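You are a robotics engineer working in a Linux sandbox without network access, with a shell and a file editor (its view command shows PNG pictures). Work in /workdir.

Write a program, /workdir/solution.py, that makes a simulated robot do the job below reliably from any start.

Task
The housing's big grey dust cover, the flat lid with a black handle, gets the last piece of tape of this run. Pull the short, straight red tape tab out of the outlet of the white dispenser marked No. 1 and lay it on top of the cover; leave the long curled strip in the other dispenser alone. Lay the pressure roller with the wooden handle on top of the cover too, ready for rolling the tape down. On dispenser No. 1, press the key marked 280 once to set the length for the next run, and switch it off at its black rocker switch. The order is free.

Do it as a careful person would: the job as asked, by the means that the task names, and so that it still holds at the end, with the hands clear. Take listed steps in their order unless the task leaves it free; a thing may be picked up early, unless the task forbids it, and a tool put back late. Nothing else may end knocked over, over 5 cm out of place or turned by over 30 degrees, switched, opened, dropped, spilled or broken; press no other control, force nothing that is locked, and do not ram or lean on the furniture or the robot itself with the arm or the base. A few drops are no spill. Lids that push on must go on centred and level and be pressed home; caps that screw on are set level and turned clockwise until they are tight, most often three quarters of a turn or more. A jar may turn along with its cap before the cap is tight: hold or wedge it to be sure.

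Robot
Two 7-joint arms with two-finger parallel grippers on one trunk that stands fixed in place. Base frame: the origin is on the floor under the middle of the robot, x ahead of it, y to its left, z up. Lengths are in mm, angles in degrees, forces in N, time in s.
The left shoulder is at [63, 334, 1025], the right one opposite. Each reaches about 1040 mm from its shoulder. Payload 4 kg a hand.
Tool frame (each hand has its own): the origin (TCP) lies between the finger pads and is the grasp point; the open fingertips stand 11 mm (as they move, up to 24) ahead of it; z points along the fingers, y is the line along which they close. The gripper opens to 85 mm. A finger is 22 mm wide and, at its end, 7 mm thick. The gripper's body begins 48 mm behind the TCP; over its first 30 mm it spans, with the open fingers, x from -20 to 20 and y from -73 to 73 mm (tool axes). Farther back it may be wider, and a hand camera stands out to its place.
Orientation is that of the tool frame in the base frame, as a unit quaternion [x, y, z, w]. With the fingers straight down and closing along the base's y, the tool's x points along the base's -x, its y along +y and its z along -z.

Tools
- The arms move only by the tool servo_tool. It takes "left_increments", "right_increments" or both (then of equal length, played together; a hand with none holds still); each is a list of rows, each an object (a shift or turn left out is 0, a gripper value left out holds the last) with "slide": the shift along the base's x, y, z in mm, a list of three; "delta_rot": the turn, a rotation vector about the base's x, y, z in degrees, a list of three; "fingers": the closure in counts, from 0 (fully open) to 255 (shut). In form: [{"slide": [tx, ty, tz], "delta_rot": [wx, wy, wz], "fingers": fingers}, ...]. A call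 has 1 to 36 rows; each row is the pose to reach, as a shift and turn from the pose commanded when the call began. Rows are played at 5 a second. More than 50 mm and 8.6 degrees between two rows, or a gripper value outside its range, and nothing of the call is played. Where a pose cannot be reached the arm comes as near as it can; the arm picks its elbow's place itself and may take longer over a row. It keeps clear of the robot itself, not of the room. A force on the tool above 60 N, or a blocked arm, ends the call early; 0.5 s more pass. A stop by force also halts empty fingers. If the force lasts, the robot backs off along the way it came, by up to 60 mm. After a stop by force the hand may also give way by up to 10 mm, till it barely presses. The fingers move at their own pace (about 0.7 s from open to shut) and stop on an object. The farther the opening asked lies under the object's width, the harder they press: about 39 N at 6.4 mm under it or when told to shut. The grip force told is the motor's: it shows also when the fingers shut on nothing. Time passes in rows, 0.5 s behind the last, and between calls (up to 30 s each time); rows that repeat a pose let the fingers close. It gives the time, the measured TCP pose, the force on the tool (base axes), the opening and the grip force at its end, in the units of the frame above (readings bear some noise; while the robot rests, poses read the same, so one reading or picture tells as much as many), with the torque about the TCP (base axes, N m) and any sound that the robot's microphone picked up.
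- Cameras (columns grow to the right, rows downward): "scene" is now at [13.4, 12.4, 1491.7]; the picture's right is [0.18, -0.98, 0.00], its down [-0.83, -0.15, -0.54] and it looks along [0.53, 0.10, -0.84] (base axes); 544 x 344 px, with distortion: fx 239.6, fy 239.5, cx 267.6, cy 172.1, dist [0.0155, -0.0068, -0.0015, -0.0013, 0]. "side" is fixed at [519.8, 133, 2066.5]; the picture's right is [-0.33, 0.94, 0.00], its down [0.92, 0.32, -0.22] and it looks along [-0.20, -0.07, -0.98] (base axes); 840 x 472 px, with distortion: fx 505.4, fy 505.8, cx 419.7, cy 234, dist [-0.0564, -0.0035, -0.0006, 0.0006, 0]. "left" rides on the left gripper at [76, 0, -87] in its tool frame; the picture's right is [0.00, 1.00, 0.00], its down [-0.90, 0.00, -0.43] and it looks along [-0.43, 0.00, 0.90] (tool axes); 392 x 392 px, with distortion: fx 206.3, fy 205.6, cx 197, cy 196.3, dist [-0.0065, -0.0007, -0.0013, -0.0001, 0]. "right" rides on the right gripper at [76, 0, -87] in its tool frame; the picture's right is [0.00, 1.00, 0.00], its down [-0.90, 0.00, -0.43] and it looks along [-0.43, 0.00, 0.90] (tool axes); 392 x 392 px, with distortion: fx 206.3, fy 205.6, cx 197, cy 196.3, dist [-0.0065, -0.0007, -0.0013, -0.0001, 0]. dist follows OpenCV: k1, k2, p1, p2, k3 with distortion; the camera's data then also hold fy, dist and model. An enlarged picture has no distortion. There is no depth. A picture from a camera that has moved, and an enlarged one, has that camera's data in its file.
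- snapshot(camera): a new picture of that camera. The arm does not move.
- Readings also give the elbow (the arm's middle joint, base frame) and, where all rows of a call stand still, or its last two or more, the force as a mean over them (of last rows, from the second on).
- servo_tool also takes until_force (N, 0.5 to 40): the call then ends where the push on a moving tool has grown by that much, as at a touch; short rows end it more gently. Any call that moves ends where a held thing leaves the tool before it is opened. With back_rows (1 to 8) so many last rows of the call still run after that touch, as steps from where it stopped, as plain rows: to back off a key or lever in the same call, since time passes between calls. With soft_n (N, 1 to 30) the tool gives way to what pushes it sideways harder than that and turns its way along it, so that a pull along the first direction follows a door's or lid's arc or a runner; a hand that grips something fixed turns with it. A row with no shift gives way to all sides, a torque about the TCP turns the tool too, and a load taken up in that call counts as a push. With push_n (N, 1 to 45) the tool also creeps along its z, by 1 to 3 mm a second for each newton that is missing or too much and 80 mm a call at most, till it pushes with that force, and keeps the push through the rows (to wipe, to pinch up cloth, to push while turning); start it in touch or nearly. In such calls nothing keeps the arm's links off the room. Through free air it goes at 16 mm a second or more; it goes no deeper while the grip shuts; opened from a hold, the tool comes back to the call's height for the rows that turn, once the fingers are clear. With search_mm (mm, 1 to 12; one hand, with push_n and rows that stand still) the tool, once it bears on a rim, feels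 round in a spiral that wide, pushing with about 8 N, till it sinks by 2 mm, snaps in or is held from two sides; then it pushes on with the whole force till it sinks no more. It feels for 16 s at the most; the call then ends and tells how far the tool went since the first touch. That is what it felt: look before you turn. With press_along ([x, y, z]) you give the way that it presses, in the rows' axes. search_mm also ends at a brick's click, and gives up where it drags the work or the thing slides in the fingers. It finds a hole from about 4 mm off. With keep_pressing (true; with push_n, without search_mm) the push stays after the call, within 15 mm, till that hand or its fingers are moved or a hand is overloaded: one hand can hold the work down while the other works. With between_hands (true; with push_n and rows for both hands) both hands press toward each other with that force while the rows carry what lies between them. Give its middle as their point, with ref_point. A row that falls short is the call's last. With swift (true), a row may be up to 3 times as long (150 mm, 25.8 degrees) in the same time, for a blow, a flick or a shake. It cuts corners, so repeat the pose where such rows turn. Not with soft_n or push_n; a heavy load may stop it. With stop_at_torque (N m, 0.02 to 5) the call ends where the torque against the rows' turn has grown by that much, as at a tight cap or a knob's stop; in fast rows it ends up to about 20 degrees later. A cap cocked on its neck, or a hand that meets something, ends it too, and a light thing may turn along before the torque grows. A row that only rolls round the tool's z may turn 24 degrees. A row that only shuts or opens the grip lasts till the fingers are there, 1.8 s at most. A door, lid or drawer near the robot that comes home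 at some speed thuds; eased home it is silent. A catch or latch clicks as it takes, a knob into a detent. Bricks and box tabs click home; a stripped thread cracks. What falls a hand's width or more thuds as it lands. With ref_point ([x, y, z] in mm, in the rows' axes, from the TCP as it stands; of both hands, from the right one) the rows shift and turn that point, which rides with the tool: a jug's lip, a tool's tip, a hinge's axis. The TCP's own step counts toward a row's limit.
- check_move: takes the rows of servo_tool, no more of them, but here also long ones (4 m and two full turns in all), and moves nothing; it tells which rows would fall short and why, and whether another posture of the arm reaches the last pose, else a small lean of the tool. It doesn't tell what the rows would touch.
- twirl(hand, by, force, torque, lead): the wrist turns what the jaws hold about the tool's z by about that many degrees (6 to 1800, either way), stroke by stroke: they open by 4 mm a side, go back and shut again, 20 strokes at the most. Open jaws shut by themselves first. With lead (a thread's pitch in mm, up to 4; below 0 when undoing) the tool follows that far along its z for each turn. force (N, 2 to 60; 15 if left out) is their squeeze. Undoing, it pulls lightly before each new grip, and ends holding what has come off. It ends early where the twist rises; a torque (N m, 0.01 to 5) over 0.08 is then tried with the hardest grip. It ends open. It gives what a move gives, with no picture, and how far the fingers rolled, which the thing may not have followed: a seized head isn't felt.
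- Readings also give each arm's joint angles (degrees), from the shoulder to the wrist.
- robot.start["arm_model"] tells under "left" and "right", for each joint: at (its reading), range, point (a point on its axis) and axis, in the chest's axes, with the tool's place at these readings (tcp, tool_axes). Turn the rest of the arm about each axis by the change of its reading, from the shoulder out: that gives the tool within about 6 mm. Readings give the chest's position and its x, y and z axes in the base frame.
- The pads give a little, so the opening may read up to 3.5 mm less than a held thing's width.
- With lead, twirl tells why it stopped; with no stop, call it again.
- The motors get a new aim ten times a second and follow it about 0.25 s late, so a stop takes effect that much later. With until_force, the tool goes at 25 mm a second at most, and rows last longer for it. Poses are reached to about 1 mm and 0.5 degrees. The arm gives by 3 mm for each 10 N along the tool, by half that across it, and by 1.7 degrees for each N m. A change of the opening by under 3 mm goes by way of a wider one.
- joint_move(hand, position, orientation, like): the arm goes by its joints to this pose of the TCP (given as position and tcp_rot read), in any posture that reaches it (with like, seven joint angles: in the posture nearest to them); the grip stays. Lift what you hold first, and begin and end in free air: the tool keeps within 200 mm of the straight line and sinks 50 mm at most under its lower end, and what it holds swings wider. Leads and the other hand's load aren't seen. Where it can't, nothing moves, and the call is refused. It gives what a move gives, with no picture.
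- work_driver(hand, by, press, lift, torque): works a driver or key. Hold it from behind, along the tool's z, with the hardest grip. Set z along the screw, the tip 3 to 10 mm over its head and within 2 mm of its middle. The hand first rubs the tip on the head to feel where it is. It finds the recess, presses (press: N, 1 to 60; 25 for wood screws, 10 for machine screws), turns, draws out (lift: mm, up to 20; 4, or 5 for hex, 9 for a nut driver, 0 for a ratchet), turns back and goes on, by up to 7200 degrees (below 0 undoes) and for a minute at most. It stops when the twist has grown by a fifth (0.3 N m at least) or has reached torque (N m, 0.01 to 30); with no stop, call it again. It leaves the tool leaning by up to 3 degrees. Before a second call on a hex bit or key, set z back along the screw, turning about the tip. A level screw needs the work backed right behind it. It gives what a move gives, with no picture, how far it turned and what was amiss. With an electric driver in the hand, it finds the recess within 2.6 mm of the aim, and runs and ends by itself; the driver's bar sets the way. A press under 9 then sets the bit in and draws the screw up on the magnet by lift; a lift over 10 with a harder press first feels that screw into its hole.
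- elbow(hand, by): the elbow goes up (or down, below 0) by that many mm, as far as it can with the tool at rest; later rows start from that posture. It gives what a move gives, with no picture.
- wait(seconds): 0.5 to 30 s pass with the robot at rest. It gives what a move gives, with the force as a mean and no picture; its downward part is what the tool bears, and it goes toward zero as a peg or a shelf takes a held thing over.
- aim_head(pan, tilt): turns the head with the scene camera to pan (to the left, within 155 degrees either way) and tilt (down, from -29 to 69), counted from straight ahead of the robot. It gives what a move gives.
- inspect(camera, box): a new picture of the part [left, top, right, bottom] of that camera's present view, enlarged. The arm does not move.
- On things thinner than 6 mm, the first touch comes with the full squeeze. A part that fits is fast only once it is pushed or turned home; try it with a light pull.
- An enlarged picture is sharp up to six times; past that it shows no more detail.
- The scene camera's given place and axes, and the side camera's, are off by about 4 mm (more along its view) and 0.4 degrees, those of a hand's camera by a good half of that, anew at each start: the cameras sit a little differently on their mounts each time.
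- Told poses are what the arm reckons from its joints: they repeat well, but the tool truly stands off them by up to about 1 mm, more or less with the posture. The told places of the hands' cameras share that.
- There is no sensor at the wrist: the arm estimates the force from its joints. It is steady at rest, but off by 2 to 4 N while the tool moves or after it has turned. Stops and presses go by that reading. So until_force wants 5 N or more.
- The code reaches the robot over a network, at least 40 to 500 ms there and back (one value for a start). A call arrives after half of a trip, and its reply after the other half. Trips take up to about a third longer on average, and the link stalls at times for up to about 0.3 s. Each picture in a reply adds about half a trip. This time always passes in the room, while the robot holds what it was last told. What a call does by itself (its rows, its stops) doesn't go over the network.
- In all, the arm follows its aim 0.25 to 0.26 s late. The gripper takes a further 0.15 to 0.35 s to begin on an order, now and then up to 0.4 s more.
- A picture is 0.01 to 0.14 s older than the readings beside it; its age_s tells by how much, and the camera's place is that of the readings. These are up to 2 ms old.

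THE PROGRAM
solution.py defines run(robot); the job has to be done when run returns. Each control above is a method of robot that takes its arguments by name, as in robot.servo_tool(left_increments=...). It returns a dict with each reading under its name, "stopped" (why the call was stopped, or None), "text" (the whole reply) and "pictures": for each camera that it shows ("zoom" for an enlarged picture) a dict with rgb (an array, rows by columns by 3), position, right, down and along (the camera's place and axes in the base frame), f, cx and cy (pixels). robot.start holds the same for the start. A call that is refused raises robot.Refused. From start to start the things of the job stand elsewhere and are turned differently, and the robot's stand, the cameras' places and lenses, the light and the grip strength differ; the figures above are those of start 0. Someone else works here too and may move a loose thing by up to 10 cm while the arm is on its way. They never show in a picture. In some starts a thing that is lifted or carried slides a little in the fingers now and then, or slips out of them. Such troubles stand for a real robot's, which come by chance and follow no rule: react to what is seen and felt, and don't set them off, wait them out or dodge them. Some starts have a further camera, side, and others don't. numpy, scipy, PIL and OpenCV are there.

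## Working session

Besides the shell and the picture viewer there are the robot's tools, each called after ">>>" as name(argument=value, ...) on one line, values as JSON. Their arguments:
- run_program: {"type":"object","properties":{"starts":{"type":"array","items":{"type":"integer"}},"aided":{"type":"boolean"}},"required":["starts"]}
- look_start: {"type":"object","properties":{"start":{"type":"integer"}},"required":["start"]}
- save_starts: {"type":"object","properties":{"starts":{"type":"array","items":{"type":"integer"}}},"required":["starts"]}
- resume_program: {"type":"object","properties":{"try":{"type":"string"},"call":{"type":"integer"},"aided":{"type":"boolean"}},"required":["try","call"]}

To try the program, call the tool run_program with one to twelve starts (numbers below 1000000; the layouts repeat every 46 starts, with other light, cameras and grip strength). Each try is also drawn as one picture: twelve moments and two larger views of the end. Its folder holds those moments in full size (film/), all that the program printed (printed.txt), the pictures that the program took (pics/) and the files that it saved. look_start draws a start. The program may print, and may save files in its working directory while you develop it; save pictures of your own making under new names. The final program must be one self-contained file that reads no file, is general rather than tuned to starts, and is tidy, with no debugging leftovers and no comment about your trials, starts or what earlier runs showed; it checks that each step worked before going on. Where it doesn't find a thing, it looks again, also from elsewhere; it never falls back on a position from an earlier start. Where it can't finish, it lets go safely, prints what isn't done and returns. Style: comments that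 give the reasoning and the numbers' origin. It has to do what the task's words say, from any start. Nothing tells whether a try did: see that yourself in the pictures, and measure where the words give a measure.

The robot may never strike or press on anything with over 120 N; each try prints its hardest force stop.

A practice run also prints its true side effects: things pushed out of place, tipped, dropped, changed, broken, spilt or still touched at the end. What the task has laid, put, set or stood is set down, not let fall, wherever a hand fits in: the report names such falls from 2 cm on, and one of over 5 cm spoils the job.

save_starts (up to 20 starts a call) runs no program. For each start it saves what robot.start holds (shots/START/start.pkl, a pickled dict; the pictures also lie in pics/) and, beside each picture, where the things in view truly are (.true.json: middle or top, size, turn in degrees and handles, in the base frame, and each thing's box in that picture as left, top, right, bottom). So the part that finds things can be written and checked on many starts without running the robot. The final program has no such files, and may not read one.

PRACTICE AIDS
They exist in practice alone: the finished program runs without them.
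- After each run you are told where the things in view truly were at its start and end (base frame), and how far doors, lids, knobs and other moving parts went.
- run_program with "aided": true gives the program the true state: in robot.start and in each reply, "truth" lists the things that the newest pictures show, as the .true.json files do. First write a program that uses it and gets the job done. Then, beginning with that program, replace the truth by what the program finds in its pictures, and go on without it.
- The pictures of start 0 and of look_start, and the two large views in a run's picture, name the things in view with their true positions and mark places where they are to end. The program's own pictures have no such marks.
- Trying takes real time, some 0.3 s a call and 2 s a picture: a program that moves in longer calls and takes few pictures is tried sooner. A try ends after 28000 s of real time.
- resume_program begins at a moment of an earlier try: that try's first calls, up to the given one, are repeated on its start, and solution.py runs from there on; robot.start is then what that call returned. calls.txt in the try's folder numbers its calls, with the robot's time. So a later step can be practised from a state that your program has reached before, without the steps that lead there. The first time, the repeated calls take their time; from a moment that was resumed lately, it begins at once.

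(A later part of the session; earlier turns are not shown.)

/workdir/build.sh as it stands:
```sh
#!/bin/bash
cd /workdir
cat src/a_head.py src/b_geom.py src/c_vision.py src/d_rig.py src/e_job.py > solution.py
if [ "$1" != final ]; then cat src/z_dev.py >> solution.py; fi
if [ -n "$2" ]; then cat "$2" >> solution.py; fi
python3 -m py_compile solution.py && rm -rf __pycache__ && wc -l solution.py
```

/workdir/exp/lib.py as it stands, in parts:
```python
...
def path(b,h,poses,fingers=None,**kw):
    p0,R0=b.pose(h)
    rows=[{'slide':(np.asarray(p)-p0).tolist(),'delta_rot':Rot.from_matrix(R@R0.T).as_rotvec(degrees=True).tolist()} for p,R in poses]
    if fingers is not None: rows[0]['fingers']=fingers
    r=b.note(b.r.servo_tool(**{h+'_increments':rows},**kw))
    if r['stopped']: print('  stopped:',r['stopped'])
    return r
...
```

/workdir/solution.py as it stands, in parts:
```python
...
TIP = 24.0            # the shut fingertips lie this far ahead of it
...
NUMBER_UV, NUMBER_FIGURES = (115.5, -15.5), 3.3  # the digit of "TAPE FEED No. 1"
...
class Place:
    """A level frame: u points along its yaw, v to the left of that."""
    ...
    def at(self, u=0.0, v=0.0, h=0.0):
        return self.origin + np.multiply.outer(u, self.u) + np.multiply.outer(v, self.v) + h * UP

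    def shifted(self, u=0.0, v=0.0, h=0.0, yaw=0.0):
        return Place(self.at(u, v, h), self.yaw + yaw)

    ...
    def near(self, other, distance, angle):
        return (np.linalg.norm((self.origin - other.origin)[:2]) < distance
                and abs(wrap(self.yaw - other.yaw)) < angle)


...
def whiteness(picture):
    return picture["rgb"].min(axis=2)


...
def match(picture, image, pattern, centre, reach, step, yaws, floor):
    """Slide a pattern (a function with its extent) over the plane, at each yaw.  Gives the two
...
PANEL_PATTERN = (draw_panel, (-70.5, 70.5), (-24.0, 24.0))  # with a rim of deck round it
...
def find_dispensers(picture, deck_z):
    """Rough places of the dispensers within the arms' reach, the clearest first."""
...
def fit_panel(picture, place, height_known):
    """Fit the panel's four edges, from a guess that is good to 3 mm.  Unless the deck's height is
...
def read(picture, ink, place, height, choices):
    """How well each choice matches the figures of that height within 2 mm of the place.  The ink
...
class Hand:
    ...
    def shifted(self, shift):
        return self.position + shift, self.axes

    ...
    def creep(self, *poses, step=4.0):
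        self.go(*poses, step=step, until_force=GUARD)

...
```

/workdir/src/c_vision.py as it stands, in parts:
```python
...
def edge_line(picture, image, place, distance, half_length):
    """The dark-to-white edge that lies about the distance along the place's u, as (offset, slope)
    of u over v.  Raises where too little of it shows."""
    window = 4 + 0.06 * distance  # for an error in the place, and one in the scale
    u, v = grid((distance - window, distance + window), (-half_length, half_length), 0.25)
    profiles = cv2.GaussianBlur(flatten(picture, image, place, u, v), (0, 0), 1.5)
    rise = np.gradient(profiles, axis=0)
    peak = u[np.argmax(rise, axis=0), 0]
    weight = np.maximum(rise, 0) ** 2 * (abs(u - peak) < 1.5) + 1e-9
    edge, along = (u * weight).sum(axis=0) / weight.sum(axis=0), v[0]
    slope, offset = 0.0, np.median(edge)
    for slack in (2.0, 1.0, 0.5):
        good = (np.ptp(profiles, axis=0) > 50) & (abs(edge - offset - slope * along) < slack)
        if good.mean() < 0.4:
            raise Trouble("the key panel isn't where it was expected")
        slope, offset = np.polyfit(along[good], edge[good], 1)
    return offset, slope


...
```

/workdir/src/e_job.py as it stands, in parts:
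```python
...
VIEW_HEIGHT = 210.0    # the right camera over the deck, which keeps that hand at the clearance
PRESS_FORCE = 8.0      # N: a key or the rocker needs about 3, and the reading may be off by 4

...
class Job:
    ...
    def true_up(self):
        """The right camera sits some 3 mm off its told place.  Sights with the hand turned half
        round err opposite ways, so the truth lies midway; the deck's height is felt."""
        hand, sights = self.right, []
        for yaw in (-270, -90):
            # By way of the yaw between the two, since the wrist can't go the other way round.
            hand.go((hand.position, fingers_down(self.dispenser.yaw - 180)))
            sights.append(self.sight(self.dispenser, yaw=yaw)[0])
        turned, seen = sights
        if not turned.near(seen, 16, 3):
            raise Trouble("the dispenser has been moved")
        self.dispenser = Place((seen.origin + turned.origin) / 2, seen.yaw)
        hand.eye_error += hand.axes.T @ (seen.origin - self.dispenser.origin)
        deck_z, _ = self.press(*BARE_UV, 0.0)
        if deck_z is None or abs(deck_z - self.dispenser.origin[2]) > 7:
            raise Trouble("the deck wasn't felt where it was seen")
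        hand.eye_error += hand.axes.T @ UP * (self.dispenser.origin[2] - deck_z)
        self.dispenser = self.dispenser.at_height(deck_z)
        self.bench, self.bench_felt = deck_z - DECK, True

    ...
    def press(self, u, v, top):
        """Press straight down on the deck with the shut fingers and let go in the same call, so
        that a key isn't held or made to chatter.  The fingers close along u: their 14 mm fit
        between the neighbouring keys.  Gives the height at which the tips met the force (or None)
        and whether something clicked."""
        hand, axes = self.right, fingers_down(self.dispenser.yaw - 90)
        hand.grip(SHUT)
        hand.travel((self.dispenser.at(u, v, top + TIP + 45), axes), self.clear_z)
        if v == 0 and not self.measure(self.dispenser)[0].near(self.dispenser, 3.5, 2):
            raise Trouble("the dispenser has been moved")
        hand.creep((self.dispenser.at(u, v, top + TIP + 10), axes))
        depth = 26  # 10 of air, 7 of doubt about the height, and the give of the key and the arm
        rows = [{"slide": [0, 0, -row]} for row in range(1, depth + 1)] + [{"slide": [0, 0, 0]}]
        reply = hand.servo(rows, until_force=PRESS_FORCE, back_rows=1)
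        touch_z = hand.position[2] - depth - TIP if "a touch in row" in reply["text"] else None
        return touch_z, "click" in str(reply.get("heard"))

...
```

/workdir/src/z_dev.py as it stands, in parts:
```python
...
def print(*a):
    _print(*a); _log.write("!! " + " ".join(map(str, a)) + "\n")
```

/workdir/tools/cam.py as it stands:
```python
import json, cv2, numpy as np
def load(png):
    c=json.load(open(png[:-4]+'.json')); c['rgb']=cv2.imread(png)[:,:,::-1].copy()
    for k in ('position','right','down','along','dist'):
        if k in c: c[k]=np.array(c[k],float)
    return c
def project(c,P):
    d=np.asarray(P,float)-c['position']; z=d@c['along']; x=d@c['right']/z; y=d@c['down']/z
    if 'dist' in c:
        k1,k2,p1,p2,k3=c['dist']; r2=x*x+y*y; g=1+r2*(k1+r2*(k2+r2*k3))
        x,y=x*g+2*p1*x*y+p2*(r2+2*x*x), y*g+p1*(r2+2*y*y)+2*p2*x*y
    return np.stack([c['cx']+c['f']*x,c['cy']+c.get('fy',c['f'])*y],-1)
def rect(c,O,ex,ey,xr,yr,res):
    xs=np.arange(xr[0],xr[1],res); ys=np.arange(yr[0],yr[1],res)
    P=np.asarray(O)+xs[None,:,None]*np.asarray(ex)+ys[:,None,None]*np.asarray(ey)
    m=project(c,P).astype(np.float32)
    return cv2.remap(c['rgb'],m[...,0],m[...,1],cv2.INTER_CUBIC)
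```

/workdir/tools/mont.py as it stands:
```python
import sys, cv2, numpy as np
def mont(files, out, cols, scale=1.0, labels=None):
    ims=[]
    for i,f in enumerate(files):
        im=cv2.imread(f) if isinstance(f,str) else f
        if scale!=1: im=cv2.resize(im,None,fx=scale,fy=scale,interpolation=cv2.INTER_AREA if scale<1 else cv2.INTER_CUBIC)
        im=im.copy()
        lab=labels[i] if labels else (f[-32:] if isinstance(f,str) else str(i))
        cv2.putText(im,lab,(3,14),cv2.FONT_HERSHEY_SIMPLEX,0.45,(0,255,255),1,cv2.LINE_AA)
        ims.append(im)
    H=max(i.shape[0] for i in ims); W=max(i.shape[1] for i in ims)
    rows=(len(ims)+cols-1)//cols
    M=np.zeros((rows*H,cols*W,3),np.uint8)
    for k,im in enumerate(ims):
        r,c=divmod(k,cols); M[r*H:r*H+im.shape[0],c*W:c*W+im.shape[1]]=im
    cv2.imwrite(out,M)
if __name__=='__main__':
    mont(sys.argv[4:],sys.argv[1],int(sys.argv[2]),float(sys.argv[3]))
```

View /workdir/tmp/m.png

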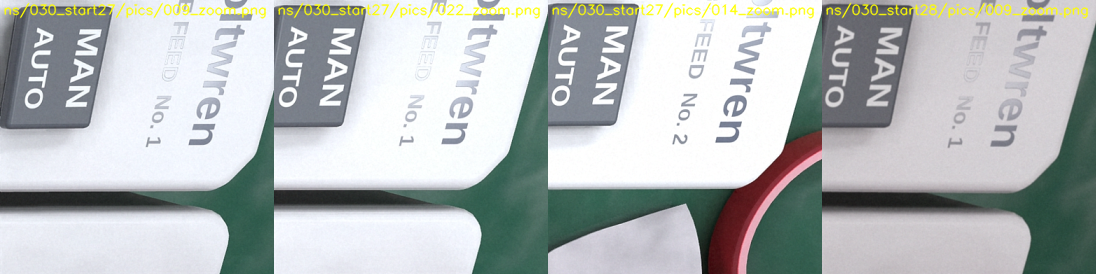

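```bash
cd /workdir && cat > tools/t27.py <<'E'
import sys; sys.path[:0]=['/workdir','/workdir/tools']
from solution import *
from cam import load
R='runs/030_start27/pics/'
for sc,r,z,l in (('005_scene','007_right','008_zoom','009_zoom'),('018_scene','020_right','021_zoom','022_zoom')):
    view=load(R+sc+'.png'); seen=sorted(find_dispensers(view,934),key=lambda p:-p.origin[1]); g=seen[0]
    print([(p.origin.round(1),p.yaw) for p in seen])
    pic=load(R+r+'.png'); im=whiteness(pic); yaws=g.yaw+np.arange(-12,13,2)
    fits=[match(pic,im,PANEL_PATTERN,g.at(h=h),45,1.5,yaws,20)[0] for h in range(-24,25,8)]
    print([(round(s,2),p.origin.round(1).tolist(),p.yaw) for s,p in fits])
    p=max(fits,key=lambda i:i[0])[1]
    f=fit_panel(load(R+z+'.png'),p,False); print(f.origin,f.yaw)
    lab=load(R+l+'.png'); print(read(lab,255-whiteness(lab),f.shifted(*NUMBER_UV),NUMBER_FIGURES,("1","2")))
E
python3 tools/t27.py; rm -rf __pycache__; python3 tools/mont.py tmp/m.png 3 1.0 runs/030_start27/pics/008_zoom.png runs/030_start27/pics/021_zoom.png runs/030_start27/pics/041_zoom.png
```

```text
[(array([ 459.6, -255.1,  934. ]), np.float64(8.0)), (array([ 477.4, -396. ,  934. ]), np.float64(8.0))]
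[(0.54, [468.7, -255.1, 910.0], np.float64(10.0)), (0.6, [464.3, -256.0, 918.0], np.float64(8.0)), (0.69, [461.3, -256.4, 926.0], np.float64(8.0)), (0.75, [461.1, -254.9, 934.0], np.float64(8.0)), (0.79, [462.6, -254.7, 942.0], np.float64(8.0)), (0.71, [465.5, -254.3, 950.0], np.float64(8.0)), (0.64, [468.3, -252.4, 958.0], np.float64(8.0))]
[ 460.26681832 -255.21852904  927.73607129] 7.912632505946078
{'1': 0.2921885848045349, '2': 0.31586185097694397}
[(array([ 459.6, -255.1,  934. ]), np.float64(8.0))]
[(0.52, [468.7, -255.1, 910.0], np.float64(10.0)), (0.6, [462.8, -256.2, 918.0], np.float64(8.0)), (0.69, [461.3, -256.4, 926.0], np.float64(8.0)), (0.74, [461.1, -254.9, 934.0], np.float64(8.0)), (0.79, [462.6, -254.7, 942.0], np.float64(8.0)), (0.71, [465.5, -254.3, 950.0], np.float64(8.0)), (0.63, [468.3, -252.4, 958.0], np.float64(8.0))]
[ 461.6852081  -255.15498019  933.29434825] 7.932339860129048
{'1': 0.8505738973617554, '2': 0.35659414529800415}
```

View /workdir/tmp/m.png

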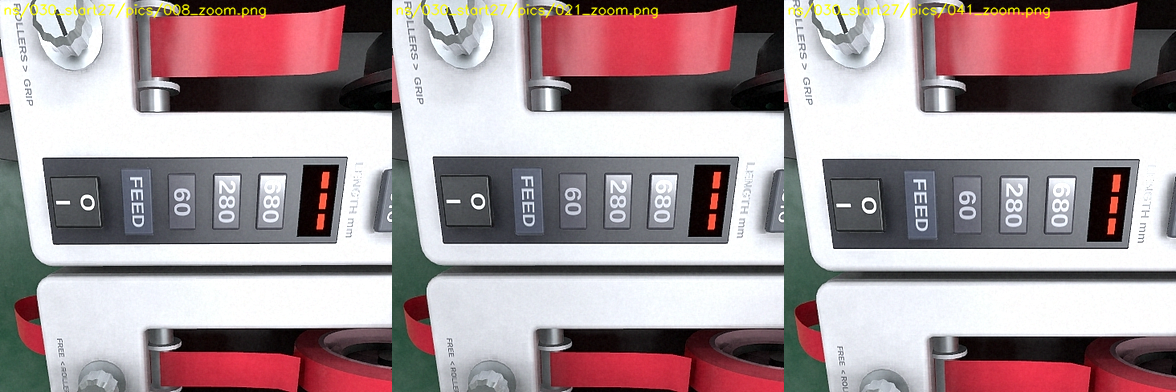

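```bash
cd /workdir && python3 - <<'E'
def sub(path, old, new, n=1):
    s=open(path).read()
    assert s.count(old)==n,(path,old,s.count(old))
    open(path,'w').write(s.replace(old,new))
sub('src/c_vision.py','''    rise = np.gradient(profiles, axis=0)
    peak = u[np.argmax(rise, axis=0), 0]
    weight = np.maximum(rise, 0) ** 2 * (abs(u - peak) < 1.5) + 1e-9
''','''    # Where a lamp gleams on the panel, the display's edge is the greater step.  The cube favours
    # the step that ends in white.
    peak = u[np.argmax(np.gradient(profiles ** 3, axis=0), axis=0), 0]
    weight = np.maximum(np.gradient(profiles, axis=0), 0) ** 2 * (abs(u - peak) < 1.5) + 1e-9
''')
E
./build.sh final; cp solution.py tmp/solution_v2.py; cat > tools/t_edge.py <<'E'
import sys,glob,os; sys.path[:0]=['/workdir/tmp','/workdir/tools']
import numpy as np, solution_v1 as A, solution_v2 as B
from cam import load
rows=[]
for run in sorted(glob.glob('runs/0[123]*_start*')):
    if int(os.path.basename(run)[:3])<18: continue
    fs=sorted(f for f in glob.glob(run+'/pics/*.png') if not f.split('/')[-1].startswith('000'))
    sc=[f for f in fs if f.endswith('scene.png')]
    if not sc or not sc[0].endswith('005_scene.png'): continue
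    g=sorted(A.find_dispensers(load(sc[0]),934),key=lambda p:-p.origin[1])[0]
    for f,z in zip(fs,fs[1:]):
        if f.endswith('right.png') and z.endswith('zoom.png'):
            pic=load(f); im=A.whiteness(pic)
            s,p=A.match(pic,im,A.PANEL_PATTERN,g.origin,30,1.5,[7.6],20)[0]
            if s<0.6: continue
            zp=load(z); out=[]
            for M in (A,B):
                try: q=M.fit_panel(zp,M.Place(p.origin,p.yaw),False); out.append(q.origin[2]-934)
                except M.Trouble: out.append(np.nan)
            rows.append((z,*out))
r=np.array([x[1:] for x in rows]); print(len(r),'fails',np.isnan(r).sum(0),'mean',np.nanmean(r,0),'sd',np.nanstd(r,0))
for x in rows:
    if not abs(x[1]-x[2])<0.7: print(x[0],round(x[1],1),round(x[2],1))
print('worst new',sorted(np.round(r[:,1],1))[:4],sorted(np.round(r[:,1],1))[-4:])
E
timeout 560 python3 tools/t_edge.py; rm -rf __pycache__
```

```text
1075 solution.py
411 fails [0 0] mean [0.71602398 0.79207596] sd [2.95293956 2.8374917 ]
runs/018_start4/pics/051_zoom.png -6.6 -0.7
runs/019_start10/pics/015_zoom.png -8.5 -2.5
runs/030_start27/pics/041_zoom.png -6.5 -0.6
runs/030_start27/pics/052_zoom.png -6.2 -0.4
runs/030_start27/pics/063_zoom.png -6.4 -0.5
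worst new [np.float64(-6.0), np.float64(-5.9), np.float64(-5.8), np.float64(-5.8)] [np.float64(6.6), np.float64(6.7), np.float64(6.7), np.float64(6.7)]
```

```bash
cd /workdir && python3 - <<'E'
def sub(path, old, new, n=1):
    s=open(path).read()
    assert s.count(old)==n,(path,old,s.count(old))
    open(path,'w').write(s.replace(old,new))
sub('src/e_job.py','''PRESS_FORCE = 8.0 ''','''EYE_DOUBT = 12.0       # the most that a hand's camera may be off: four times its usual 3
PRESS_FORCE = 8.0 ''')
sub('src/e_job.py','''        if not turned.near(seen, 16, 3):
''','''        if not (seen.near(self.dispenser, 5, 2) and turned.near(seen, 2 * EYE_DOUBT, 3)):
''')
sub('src/e_job.py','''self.dispenser.origin[2]) > 7:''','''self.dispenser.origin[2]) > EYE_DOUBT:''')
sub('src/e_job.py','''        hand.creep((self.dispenser.at(u, v, top + TIP + 10), axes))
        depth = 26  # 10 of air, 7 of doubt about the height, and the give of the key and the arm
''','''        hand.creep((self.dispenser.at(u, v, top + TIP + EYE_DOUBT + 2), axes))
        depth = round(2 * EYE_DOUBT) + 9  # the doubt both ways, and the give of the key and the arm
''')
E
./build.sh final; awk 'length>100' solution.py; sed -n '/def true_up/,/def set_length/p' solution.py
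python3 - <<'E'
import glob,re,numpy as np
out=[]
for f in sorted(glob.glob('/workdir/runs/0*/log.txt')):
    if int(f.split('/')[3][:3])<18: continue
    P=[np.array(eval(m)) for m in re.findall(r'fit_panel -> P\((\[[^\]]*\])',open(f,errors='ignore').read())]
    if len(P)>8: out.append((np.linalg.norm((P[0]-P[2])[:2]),np.linalg.norm((P[1]-P[2])[:2]),(P[1][2]+P[2][2])/2-934,np.linalg.norm((P[3]-P[4])[:2])))
o=np.array(out); print(len(o),'first vs third, turned vs third, height, high vs low: max',abs(o).max(0).round(1),'rms',np.sqrt((o**2).mean(0)).round(1))
E
```

```text
1076 solution.py
    def true_up(self):
        """The right camera sits some 3 mm off its told place.  Sights with the hand turned half
        round err opposite ways, so the truth lies midway; the deck's height is felt."""
        hand, sights = self.right, []
        for yaw in (-270, -90):
            # By way of the yaw between the two, since the wrist can't go the other way round.
            hand.go((hand.position, fingers_down(self.dispenser.yaw - 180)))
            sights.append(self.sight(self.dispenser, yaw=yaw)[0])
        turned, seen = sights
        if not (seen.near(self.dispenser, 5, 2) and turned.near(seen, 2 * EYE_DOUBT, 3)):
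            raise Trouble("the dispenser has been moved")
        self.dispenser = Place((seen.origin + turned.origin) / 2, seen.yaw)
        hand.eye_error += hand.axes.T @ (seen.origin - self.dispenser.origin)
        deck_z, _ = self.press(*BARE_UV, 0.0)
        if deck_z is None or abs(deck_z - self.dispenser.origin[2]) > EYE_DOUBT:
            raise Trouble("the deck wasn't felt where it was seen")
        hand.eye_error += hand.axes.T @ UP * (self.dispenser.origin[2] - deck_z)
        self.dispenser = self.dispenser.at_height(deck_z)
        self.bench, self.bench_felt = deck_z - DECK, True

    def sight_number_one(self, u=0.0, v=0.0):
        """A fresh look at No. 1, which is searched for first unless its place is known."""
        self.dispenser = self.dispenser or self.find_number_one()
        try:
            if not self.bench_felt:
                self.true_up()
            self.dispenser, picture, close = self.sight(self.dispenser, u, v)
        except Trouble:
            self.dispenser = None
            raise
        return picture, close

    # ---- The controls.

    def press(self, u, v, top):
        """Press straight down on the deck with the shut fingers and let go in the same call, so
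        that a key isn't held or made to chatter.  The fingers close along u: their 14 mm fit
        between the neighbouring keys.  Gives the height at which the tips met the force (or None)
        and whether something clicked."""
        hand, axes = self.right, fingers_down(self.dispenser.yaw - 90)
        hand.grip(SHUT)
        hand.travel((self.dispenser.at(u, v, top + TIP + 45), axes), self.clear_z)
        if v == 0 and not self.measure(self.dispenser)[0].near(self.dispenser, 3.5, 2):
            raise Trouble("the dispenser has been moved")
        hand.creep((self.dispenser.at(u, v, top + TIP + EYE_DOUBT + 2), axes))
        depth = round(2 * EYE_DOUBT) + 9  # the doubt both ways, and the give of the key and the arm
        rows = [{"slide": [0, 0, -row]} for row in range(1, depth + 1)] + [{"slide": [0, 0, 0]}]
        reply = hand.servo(rows, until_force=PRESS_FORCE, back_rows=1)
        touch_z = hand.position[2] - depth - TIP if "a touch in row" in reply["text"] else None
        return touch_z, "click" in str(reply.get("heard"))

    def set_length(self):
29 first vs third, turned vs third, height, high vs low: max [ 0.4 10.2  6.7  1.2] rms [0.2 4.9 3.4 0.8]
```

```bash
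cd /workdir && cp solution.py /tmp/sol_before.py && ./build.sh final && cmp solution.py /tmp/sol_before.py && wc -l solution.py && cat solution.py | sed -n 1,560p
```

```text
1076 solution.py
1076 solution.py
"""Set and switch off tape dispenser No. 1, and lay its tape tab and the roller on the dust cover.

The right hand works the dispenser's controls and lends its camera; the left hand carries the
roller and the tab.  Everything is found by flattening a picture onto the level plane in which the
thing lies, where it has its true size and shape.  Lengths are in mm, angles in degrees.
"""
from itertools import permutations

import cv2
import numpy as np
from scipy.spatial.transform import Rotation

UP = np.array([0.0, 0.0, 1.0])

# ---- The robot, from its data sheet and its arm model.
SHOULDER = {"left": (63.0, 334.0, 1025.0), "right": (63.0, -334.0, 1025.0)}
WRIST = 310.0         # the wrist's centre lies this far behind the TCP
TIP = 24.0            # the shut fingertips lie this far ahead of it
PAD_CORNER = np.array([-9.7, 0.0, 22.7])  # just inside the shut pads' corner away from the camera
FULL_GAP, SHUT = 85.0, 0.0
# The corners of the half-open gripper in the tool frame, measured in pictures of it.
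GRIPPER = np.array([(x, side * y, z) for xs, y, z in (((-11, 11), 27, 22),    # fingertips
                                                      ((-15, 15), 51, -38),   # knuckles
                                                      ((-15, 15), 68, -81),   # their pivots
                                                      ((60, 100), 47, -85))   # camera
                    for x in xs for side in (-1, 1)])
GUARD = 12.0          # N: ends a move near things; three times the error of the force reading

# ---- The things, as measured on them.  The bench's height only seeds the first search: the
# height that the hands work with is seen and then felt on the dispenser.
USUAL_BENCH = 780.0
DECK = 154.0          # the dispenser's top above the bench

# On the dispenser, u runs from the outlet to the back and v to the left, both from the middle of
# the dark key panel; heights count from the deck.
PANEL = (126.0, 33.0)
HOUSING = ((-72.0, -27.0), (140.0, 110.0))  # its least and its greatest u, v
BARE_UV = (0.0, 97.0)                # a strip of the deck with no control near it
LENGTHS, LENGTH_KEYS_U = ("60", "280", "680"), (-5.5, 13.5, 32.5)
KEY_TOP, KEY_TRAVEL, KEY_FIGURES = 3.5, 1.5, 7.0
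ROCKER_OFF_U, ROCKER_TOP = -43.5, 10.0   # the half marked O
DISPLAY_U = 52.0
NUMBER_UV, NUMBER_FIGURES = (115.5, -15.5), 3.3  # the digit of "TAPE FEED No. 1"
OUTLET_V, SHELF_H = 58.0, -74.0      # the black shelf in the outlet, on which the tab sticks
SHELF_U = -88.0                      # the shelf's front edge
TAB = (60.0, 20.0)

COVER = (680.0, 320.0)               # on the cover, u is the short way and v the long way
COVER_THICK = 3.0
GRIP = (140.0, 48.0)                 # the length and the height of the cover's handle

# On the roller, u runs from the middle of the wooden handle to the wheel.
HANDLE = (96.0, 24.0)
WHEEL_U = 110.0
ROLLER_U = (-48.0, 124.0)


class Trouble(Exception):
    """A step can't go on as planned."""


# ------------------------------------------------------------------------------------ geometry

def unit(vector):
    return np.asarray(vector, float) / np.linalg.norm(vector)


def cos(angle):
    return np.cos(np.radians(angle))


def sin(angle):
    return np.sin(np.radians(angle))


def wrap(angle, period=360.0):
    return (angle + period / 2) % period - period / 2


def turn(axis, angle):
    return Rotation.from_rotvec(unit(axis) * angle, degrees=True).as_matrix()


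def turn_between(start, end):
    return Rotation.from_matrix(end @ start.T).as_rotvec(degrees=True)


def fingers_down(yaw):
    """Tool axes with the fingers straight down.  At yaw 0 they close along the base's y, and the
    hand's camera is on the robot's side."""
    return turn(UP, yaw) @ np.diag([-1.0, 1.0, -1.0])


class Place:
    """A level frame: u points along its yaw, v to the left of that."""

    def __init__(self, origin, yaw):
        self.origin = np.array(origin, float)
        self.yaw = wrap(yaw)
        self.u = np.array([cos(yaw), sin(yaw), 0.0])
        self.v = np.cross(UP, self.u)

    def at(self, u=0.0, v=0.0, h=0.0):
        return self.origin + np.multiply.outer(u, self.u) + np.multiply.outer(v, self.v) + h * UP

    def shifted(self, u=0.0, v=0.0, h=0.0, yaw=0.0):
        return Place(self.at(u, v, h), self.yaw + yaw)

    def at_height(self, z):
        return self.shifted(h=z - self.origin[2])

    def local(self, points):
        return (np.asarray(points) - self.origin) @ np.column_stack([self.u, self.v, UP])

    def near(self, other, distance, angle):
        return (np.linalg.norm((self.origin - other.origin)[:2]) < distance
                and abs(wrap(self.yaw - other.yaw)) < angle)


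# -------------------------------------------------------------------------------------- seeing

def project(picture, points):
    """Pixels of base-frame points; those behind the camera land far outside the picture."""
    ray = np.asarray(points, float) - picture["position"]
    depth = np.maximum(ray @ picture["along"], 1e-3)
    x, y = ray @ picture["right"] / depth, ray @ picture["down"] / depth
    if picture.get("dist") is not None:
        k1, k2, p1, p2, k3 = picture["dist"]
        r2 = np.minimum(x * x + y * y, 3.0)  # the polynomial folds back far outside the lens's view
        gain = 1 + r2 * (k1 + r2 * (k2 + r2 * k3))
        x, y = (x * gain + 2 * p1 * x * y + p2 * (r2 + 2 * x * x),
                y * gain + p1 * (r2 + 2 * y * y) + 2 * p2 * x * y)
    pixels = np.stack([picture["cx"] + picture["f"] * x,
                       picture["cy"] + picture.get("fy", picture["f"]) * y], axis=-1)
    return np.clip(pixels, -1e4, 1e4)


def grid(us, vs, step):
    return np.meshgrid(np.arange(us[0], us[1] + step / 2, step),
                       np.arange(vs[0], vs[1] + step / 2, step), indexing="ij")


def flatten(picture, image, place, u, v):
    """The image (one value a pixel of the picture) at the points u, v of the place; 0 off it."""
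    pixels = project(picture, place.at(u, v)).astype(np.float32)
    return cv2.remap(image.astype(np.float32), pixels[..., 0], pixels[..., 1], cv2.INTER_LINEAR)


def tints(picture):
    """Red against green and green against blue as log ratios, which shade leaves alone, and the
    brightest channel.  A camera's colour cast shifts the ratios by up to about 0.1."""
    rgb = cv2.GaussianBlur(picture["rgb"].astype(np.float32), (0, 0), 0.6) + 4
    red, green, blue = np.log(rgb).transpose(2, 0, 1)
    return red - green, green - blue, rgb.max(axis=2)


def whiteness(picture):
    return picture["rgb"].min(axis=2)


def red_mask(picture):
    """The tape reads about 1.2 in red against green, and 0.3 where a lamp gleams in it; in the
    wood, green stands well above blue, in the tape it doesn't."""
    red_green, green_blue, bright = tints(picture)
    return (red_green > 0.22) & (green_blue < 0.1) & (bright > 60)


def wood_mask(picture):
    """The wood reads about 0.18 and 0.33; the yellow labels read over 1 in green against blue."""
    red_green, green_blue, bright = tints(picture)
    return ((red_green > 0.04) & (red_green < 0.45) & (green_blue > 0.16) & (green_blue < 0.75)
            & (bright > 70))


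def wheel_mask(picture):
    """The roller's wheel is dark blue."""
    red_green, green_blue, bright = tints(picture)
    return (green_blue < -0.08) & (red_green < 0.08) & (bright < 170)


def blobs(picture, mask, place, reach, step):
    """The mask's patches within reach of the place, each as (place, length, width)."""
    u, v = grid((-reach, reach), (-reach, reach), step)
    plan = (flatten(picture, mask, place, u, v) > 0.5).astype(np.uint8)
    plan = cv2.morphologyEx(plan, cv2.MORPH_OPEN, np.ones((3, 3), np.uint8))
    count, labels, stats, _ = cv2.connectedComponentsWithStats(plan)
    found = []
    for label in range(1, count):
        if stats[label, cv2.CC_STAT_AREA] * step ** 2 < 80:
            continue
        points = np.column_stack([u[labels == label], v[labels == label]])
        axes = np.linalg.eigh(np.cov(points.T))[1][:, ::-1]
        low, high = np.percentile(points @ axes, [0.5, 99.5], axis=0)
        middle = axes @ (low + high) / 2
        yaw = np.degrees(np.arctan2(axes[1, 0], axes[0, 0]))
        found.append((place.shifted(*middle, yaw=yaw), *(high - low + step)))
    return found


def correlate(plan, pattern, floor):
    """Normalised correlation; the floor on the plan's spread keeps blank areas from scoring."""
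    pattern = (pattern - pattern.mean()).astype(np.float32)
    even = np.full(pattern.shape, 1 / pattern.size, np.float32)
    mean = cv2.matchTemplate(plan, even, cv2.TM_CCORR)
    spread = np.maximum(cv2.matchTemplate(plan * plan, even, cv2.TM_CCORR) - mean * mean, 0)
    scale = pattern.size * pattern.std() * np.sqrt(spread + floor ** 2)
    return cv2.matchTemplate(plan, pattern, cv2.TM_CCORR) / scale


def match(picture, image, pattern, centre, reach, step, yaws, floor):
    """Slide a pattern (a function with its extent) over the plane, at each yaw.  Gives the two
    best (score, place) of every yaw, best first."""
    draw, us, vs = pattern
    drawn = draw(*grid(us, vs, step))
    u, v = grid((us[0] - reach, us[1] + reach), (vs[0] - reach, vs[1] + reach), step)
    found = []
    for yaw in yaws:
        place = Place(centre, yaw)
        scores = correlate(flatten(picture, image, place, u, v), drawn, floor)
        for _ in range(2):
            _, score, _, (column, row) = cv2.minMaxLoc(scores)
            found.append((score, place.shifted(row * step - reach, column * step - reach)))
            cv2.circle(scores, (column, row), int(60 / step), -1.0, -1)
    return sorted(found, key=lambda item: -item[0])


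def draw_deck(u, v):
    """The deck's front part: white, but for the key panel and the 50 mm slot of the tape."""
    panel = (abs(u) < PANEL[0] / 2) & (abs(v) < PANEL[1] / 2)
    slot = (u > -24) & (abs(v - OUTLET_V) < 25)
    return 1.0 - (panel | slot)


def draw_panel(u, v):
    return 1.0 - ((abs(u) < PANEL[0] / 2) & (abs(v) < PANEL[1] / 2))


def draw_cover(u, v):
    return 1.0 * ((abs(u) < COVER[1] / 2) & (abs(v) < COVER[0] / 2))


DECK_PATTERN = (draw_deck, (-72.0, 72.0), (-24.0, 108.0))
PANEL_PATTERN = (draw_panel, (-70.5, 70.5), (-24.0, 24.0))  # with a rim of deck round it
COVER_PATTERN = (draw_cover, (-192.0, 192.0), (-372.0, 372.0))  # with a rim of bench round it


def find_dispensers(picture, deck_z):
    """Rough places of the dispensers within the arms' reach, the clearest first."""
    image, found = whiteness(picture), []
    for score, rough in match(picture, image, DECK_PATTERN, (450, 0, deck_z), 800, 4.0,
                              range(0, 360, 8), 20):
        if score > 0.45 and not any(rough.near(other, 90, 361) for _, other in found):
            found.append(match(picture, image, DECK_PATTERN, rough.origin, 12, 2.0,
                               rough.yaw + np.arange(-8, 9, 2), 20)[0])
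    return [place for score, place in sorted(found, key=lambda item: -item[0]) if score > 0.65]


def edge_line(picture, image, place, distance, half_length):
    """The dark-to-white edge that lies about the distance along the place's u, as (offset, slope)
    of u over v.  Raises where too little of it shows."""
    window = 4 + 0.06 * distance  # for an error in the place, and one in the scale
    u, v = grid((distance - window, distance + window), (-half_length, half_length), 0.25)
    profiles = cv2.GaussianBlur(flatten(picture, image, place, u, v), (0, 0), 1.5)
    # Where a lamp gleams on the panel, the display's edge is the greater step.  The cube favours
    # the step that ends in white.
    peak = u[np.argmax(np.gradient(profiles ** 3, axis=0), axis=0), 0]
    weight = np.maximum(np.gradient(profiles, axis=0), 0) ** 2 * (abs(u - peak) < 1.5) + 1e-9
    edge, along = (u * weight).sum(axis=0) / weight.sum(axis=0), v[0]
    slope, offset = 0.0, np.median(edge)
    for slack in (2.0, 1.0, 0.5):
        good = (np.ptp(profiles, axis=0) > 50) & (abs(edge - offset - slope * along) < slack)
        if good.mean() < 0.4:
            raise Trouble("the key panel isn't where it was expected")
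        slope, offset = np.polyfit(along[good], edge[good], 1)
    return offset, slope


def fit_panel(picture, place, height_known):
    """Fit the panel's four edges, from a guess that is good to 3 mm.  Unless the deck's height is
    known, it follows from the panel's apparent length."""
    image, (length, width) = whiteness(picture), PANEL
    for _ in range(3):
        (back, _), (left, slope_l), (front, _), (right, slope_r) = (
            edge_line(picture, image, place.shifted(yaw=90 * k), across / 2, along / 2 - 3)
            for k, (across, along) in enumerate([(length, width), (width, length)] * 2))
        place = place.shifted((back - front) / 2, (left - right) / 2,
                              yaw=-np.degrees(slope_l + slope_r) / 2)
        if not height_known:
            eye = picture["position"]
            place = Place(eye + (place.origin - eye) * length / (back + front), place.yaw)
    return place


# The machine's figures on a coarse raster.
GLYPHS = {
    "0": ".####. ##..## ##..## ##..## ##..## ##..## ##..## ##..## .####.",
    "1": "..##.. ####.. ..##.. ..##.. ..##.. ..##.. ..##.. ..##.. ######",
    "2": ".####. ##..## ....## ....## ...##. ..##.. .##... ##.... ######",
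    "6": ".####. ##..## ##.... #####. ##..## ##..## ##..## ##..## .####.",
    "8": ".####. ##..## ##..## ##..## .####. ##..## ##..## ##..## .####.",
}


def read(picture, ink, place, height, choices):
    """How well each choice matches the figures of that height within 2 mm of the place.  The ink
    image is high on the figures.  Only fine detail counts, as a lamp may gleam on the keys."""
    def detail(image):
        return image - cv2.GaussianBlur(image, (0, 0), 7)

    cell, step = 3, height / 27
    scores = {}
    for text in choices:
        rows = [".".join(GLYPHS[sign].split()[row] for sign in text) for row in range(9)]
        drawn = np.kron([[float(dot == "#") for dot in row] for row in rows], np.ones((cell, cell)))
        margin = 3 + (max(map(len, choices)) - len(text)) * 7 * cell // 2
        drawn = cv2.GaussianBlur(np.pad(drawn, ((3, 3), (margin, margin))), (0, 0), 1.5)
        half_u, half_v = np.array(drawn.shape) * step / 2 + 2.0
        plan = flatten(picture, ink, place, *grid((-half_u, half_u), (-half_v, half_v), step))
        scores[text] = float(correlate(detail(plan[::-1, ::-1].copy()), detail(drawn), 2).max())
    return scores


def find_key(picture, dispenser, text):
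    """The u of the length key with that text, or None if the keys can't be told apart."""
    ink = whiteness(picture)
    fits = [read(picture, ink, dispenser.shifted(u, 0, KEY_TOP), KEY_FIGURES, LENGTHS)
            for u in LENGTH_KEYS_U]
    totals = sorted((sum(fit[length] for fit, length in zip(fits, order)), order)
                    for order in permutations(LENGTHS))
    (second, _), (first, order) = totals[-2:]
    return LENGTH_KEYS_U[order.index(text)] if first > max(1.5, second + 0.12) else None


def display_is_lit(picture, dispenser):
    """Even its three dashes cover a fifth of the display with bright red."""
    glow = picture["rgb"][..., 0].astype(float) - picture["rgb"][..., 2]
    u, v = grid((-6, 6), (-12, 12), 0.5)
    return np.mean(flatten(picture, glow, dispenser.shifted(DISPLAY_U), u, v) > 60) > 0.04


def find_cover(picture, top_z):
    """The cover is the one plain grey rectangle of its size on the green bench, with a black
    handle in its middle.  Pixels that an arm hides count neither way."""
    red_green, green_blue, bright = tints(picture)
    green = (green_blue - red_green) / 2  # about 0 on the cover, 0.3 on the bench
    grey = (abs(green) < 0.07) & (abs(red_green + green_blue) < 0.3) & (bright > 100)
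    image = np.where(picture["hidden"], 0.0, np.where(grey, 1.0, -1.0))
    _, place = match(picture, image, COVER_PATTERN, (500, 100, top_z), 720, 12.0,
                     range(-90, 90, 4), 0.5)[0]
    _, place = match(picture, image, COVER_PATTERN, place.origin, 24, 3.0,
                     place.yaw + np.arange(-4, 4.1, 0.5), 0.5)[0]
    u, v = grid(*COVER_PATTERN[1:], 3.0)
    plan, inside = flatten(picture, image, place, u, v), draw_cover(u, v) > 0
    sheet, rim = plan[inside & (abs(plan) > 0.5)], plan[~inside & (abs(plan) > 0.5)]
    if (sheet.size < inside.sum() / 4 or np.mean(sheet > 0) < 0.8
            or np.sum(rim > 0) > 0.45 * rim.size):
        return None
    grip = place.shifted(h=GRIP[1] / 2), *grid((-40, 40), (-GRIP[0] / 2, GRIP[0] / 2), 3.0)
    shade = flatten(picture, bright, *grip)
    in_view = flatten(picture, ~picture["hidden"], *grip).all()
    if in_view and np.mean(shade < 0.7 * np.median(shade)) < 0.02:
        return None
    return Place(place.origin, wrap(place.yaw, 180))


def bench_shows(picture, cover):
    """Whether green shows where the cover lay, as it does once that has moved by some 25 mm.  With
    an arm in the way this is surer than a new fit, which a gleam on the bench can draw aside."""
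    red_green, green_blue, _ = tints(picture)
    u, v = grid(*((12 - side / 2, side / 2 - 12) for side in COVER[::-1]), 3.0)
    green = (red_green < -0.15) & (green_blue > 0.03) & ~picture["hidden"]
    return flatten(picture, green, cover, u, v).mean() > 0.01


def find_handles(picture, around, reach, step):
    """Wooden patches of the size of the roller's handle, near a place at the height of its axis."""
    return [place.shifted(yaw=end)
            for place, length, width in blobs(picture, wood_mask(picture), around, reach, step)
            if abs(length - HANDLE[0]) < 22 and abs(width - HANDLE[1]) < 11 for end in (0, 180)]


def find_roller(picture, around, reach, step):
    """The roller is the handle that has the wheel in line with it."""
    wheel = wheel_mask(picture)
    u, v = grid((WHEEL_U - 14, WHEEL_U + 14), (-14, 14), 2.0)
    share, place = max(((flatten(picture, wheel, place, u, v).mean(), place)
                        for place in find_handles(picture, around, reach, step)),
                       key=lambda item: item[0], default=(0, None))
    return place if share > 0.25 else None


def roller_shape(picture, roller):
    """Which points round the roller's place show its handle or its wheel."""
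    mask = (wood_mask(picture) | wheel_mask(picture)) & ~picture["hidden"]
    u, v = grid((ROLLER_U[0] - 25, ROLLER_U[1] + 25), (-30, 30), 1.0)
    return flatten(picture, mask, roller, u, v) > 0.5


def overlap(first, second):
    return np.sum(first & second) / max(np.sum(first | second), 1)


def find_tab_tip(picture, dispenser):
    """Where the tab ends that stands out of the outlet, as a place at the shelf's height, or None.
    It has to be short and straight: red all the way from the shelf, and none beyond its tip."""
    outlet = dispenser.shifted(0, OUTLET_V, SHELF_H)
    u, v = grid((SHELF_U - TAB[0], SHELF_U), (-TAB[1], TAB[1]), 0.5)
    red = flatten(picture, red_mask(picture), outlet, u, v) > 0.5
    across = red.sum(axis=1) * 0.5 > 0.6 * TAB[1]
    if across.all() or not across[-20:].all():
        return None
    tip = np.flatnonzero(~across)[-1] + 1
    return outlet.shifted(u[tip, 0], np.mean(v[tip:][red[tip:]]))


def find_laid_tab(picture, cover):
    """A red patch of the tab's size that lies wholly on the cover."""
    for place, length, width in blobs(picture, red_mask(picture), cover, COVER[0] / 2, 1.0):
        if (abs(length - TAB[0]) < 15 and abs(width - TAB[1]) < 8
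                and on_cover(cover, place.at(np.array([-length, length]) / 2))):
            return place
    return None


def on_cover(cover, points):
    return bool(np.all(abs(cover.local(points)[:, :2]) < (COVER[1] / 2, COVER[0] / 2)))


# -------------------------------------------------------------------------------------- moving

class Rig:
    """The robot with its newest readings."""

    def __init__(self, robot):
        self.robot = robot
        self.readings = dict(robot.start)
        # Each hand rests high before its own shoulder, out of the head camera's view of the
        # bench, and turned so that its last joint has room both ways.
        self.left = Hand(self, "left", (330, 330, 1220), 30, [0, 0, 0, 75, 0, 105, 145])
        self.right = Hand(self, "right", (330, -420, 1200), -30, [-15, 0, 0, 75, 0, 105, 165])

    def call(self, control, **arguments):
        try:
            reply = getattr(self.robot, control)(**arguments)
        except self.robot.Refused as refusal:
            raise Trouble(f"{control} was refused: {refusal}") from None
        self.readings.update(reply)
        return reply

    def picture(self, camera, reply):
        """The reply's picture, with the camera's place corrected and the robot's parts marked."""
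        (picture,) = reply["pictures"].values()
        hidden = np.zeros(picture["rgb"].shape[:2], np.uint8)
        picture = dict(picture, camera=camera)
        for hand in (self.left, self.right):
            if hand.side == camera:
                picture["position"] = picture["position"] - hand.axes @ hand.eye_error
                hidden[int(0.55 * len(hidden)):] = 1  # the camera's own fingers
                continue
            for point, radius in hand.outline():
                depth = (point - picture["position"]) @ picture["along"]
                if depth > radius:
                    cv2.circle(hidden, project(picture, point).astype(int).tolist(),
                               int(picture["f"] * radius / depth), 1, -1)
        return dict(picture, hidden=hidden.astype(bool))

    def look(self, camera):
        return self.picture(camera, self.call("snapshot", camera=camera))

    def zoom(self, picture, place, half_u, half_v):
        """A new, enlarged picture of the part of that view which shows the rectangle."""
        pixels = project(picture, place.at(np.array([-1, -1, 1, 1]) * half_u,
                                           np.array([-1, 1, -1, 1]) * half_v))
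        size = np.array(picture["rgb"].shape[1::-1])
        low, high = pixels.min(axis=0), pixels.max(axis=0)
        half = size / 2 * np.clip(max((high - low) / size), 1 / 6, 1)  # sharp up to six times
        middle = np.clip((low + high) / 2, half, size - half)
        box = [int(edge) for edge in (*(middle - half), *(middle + half))]
        camera = picture["camera"]
        return self.picture(camera, self.call("inspect", camera=camera, box=box))


class Hand:
    """One arm.  A pose is the TCP's position with the tool's axes, as the columns of a matrix."""

    def __init__(self, rig, side, rest, rest_yaw, rest_joints):
        self.rig, self.side = rig, side
        self.rest, self.rest_joints = (np.array(rest, float), fingers_down(rest_yaw)), rest_joints
        # The camera's place in the tool frame as told, and by how much it has proved to be off.
        self.eye = self.axes.T @ (rig.readings["pictures"][side]["position"] - self.position)
        self.eye_error = np.zeros(3)

    @property
    def position(self):
        return np.array(self.rig.readings[f"{self.side}_position"])

    @property
    def axes(self):
        return Rotation.from_quat(self.rig.readings[f"{self.side}_tcp_rot"]).as_matrix()

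    @property
    def gap(self):
        return self.rig.readings[f"{self.side}_finger_gap"]

    def holds(self, thickness):
        """Whether the fingers press (with 5 N, a third of the weakest grip) on something at least
        that thick.  While a thing slides the force drops, and they take 0.7 s to close up again."""
        def pressing():
            return self.rig.readings[f"{self.side}_grip_force"] > 5

        if self.gap >= thickness and not pressing():
            self.rig.call("wait", seconds=1.0)
        return self.gap >= thickness and pressing()

    def outline(self):
        """Balls that cover the arm: its links are about 100 thick, the open gripper 150."""
        joints = [SHOULDER[self.side], self.rig.readings[f"{self.side}_elbow"],
                  self.position - WRIST * self.axes[:, 2], self.position]
        return [(point, radius) for start, end, radius in zip(joints, joints[1:], (65, 60, 75))
                for point in np.linspace(start, end, 12)]

    def is_at(self, pose):
        return (np.linalg.norm(pose[0] - self.position) < 4
                and np.linalg.norm(turn_between(self.axes, pose[1])) < 3)

    def shifted(self, shift):
        return self.position + shift, self.axes

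    def rows(self, poses):
        return [{"slide": (position - self.position).tolist(),
                 "delta_rot": turn_between(self.axes, axes).tolist()} for position, axes in poses]

    def servo(self, rows, **options):
        return self.rig.call("servo_tool", **{f"{self.side}_increments": rows}, **options)

    def play(self, poses, step, **options):
        """Go straight from pose to pose, by at most the step and 8 degrees a row.  Gives the
        reason of a stop, or None."""
        way = []
        for (start, start_axes), (end, end_axes) in zip([self.shifted(0), *poses], poses):
            spin = turn_between(start_axes, end_axes)
            count = int(max(np.linalg.norm(end - start) / step, np.linalg.norm(spin) / 8)) + 1
            for share in np.arange(1, count + 1) / count:
                part = Rotation.from_rotvec(spin * share, degrees=True).as_matrix()
                way.append((start + (end - start) * share, part @ start_axes))
        for first in range(0, len(way), 22):  # so that no call turns by half a turn or more
            stopped = self.servo(self.rows(way[first:first + 22]), **options)["stopped"]
            if stopped:
                return stopped
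        return None

    def go(self, *poses, step=45.0, **options):
        stopped = self.play(poses, step, **options)
        if stopped or not self.is_at(poses[-1]):
            raise Trouble(f"the {self.side} hand didn't get there ({stopped or 'out of reach'})")

    def creep(self, *poses, step=4.0):
        self.go(*poses, step=step, until_force=GUARD)

    def travel(self, pose, clear_z):
```

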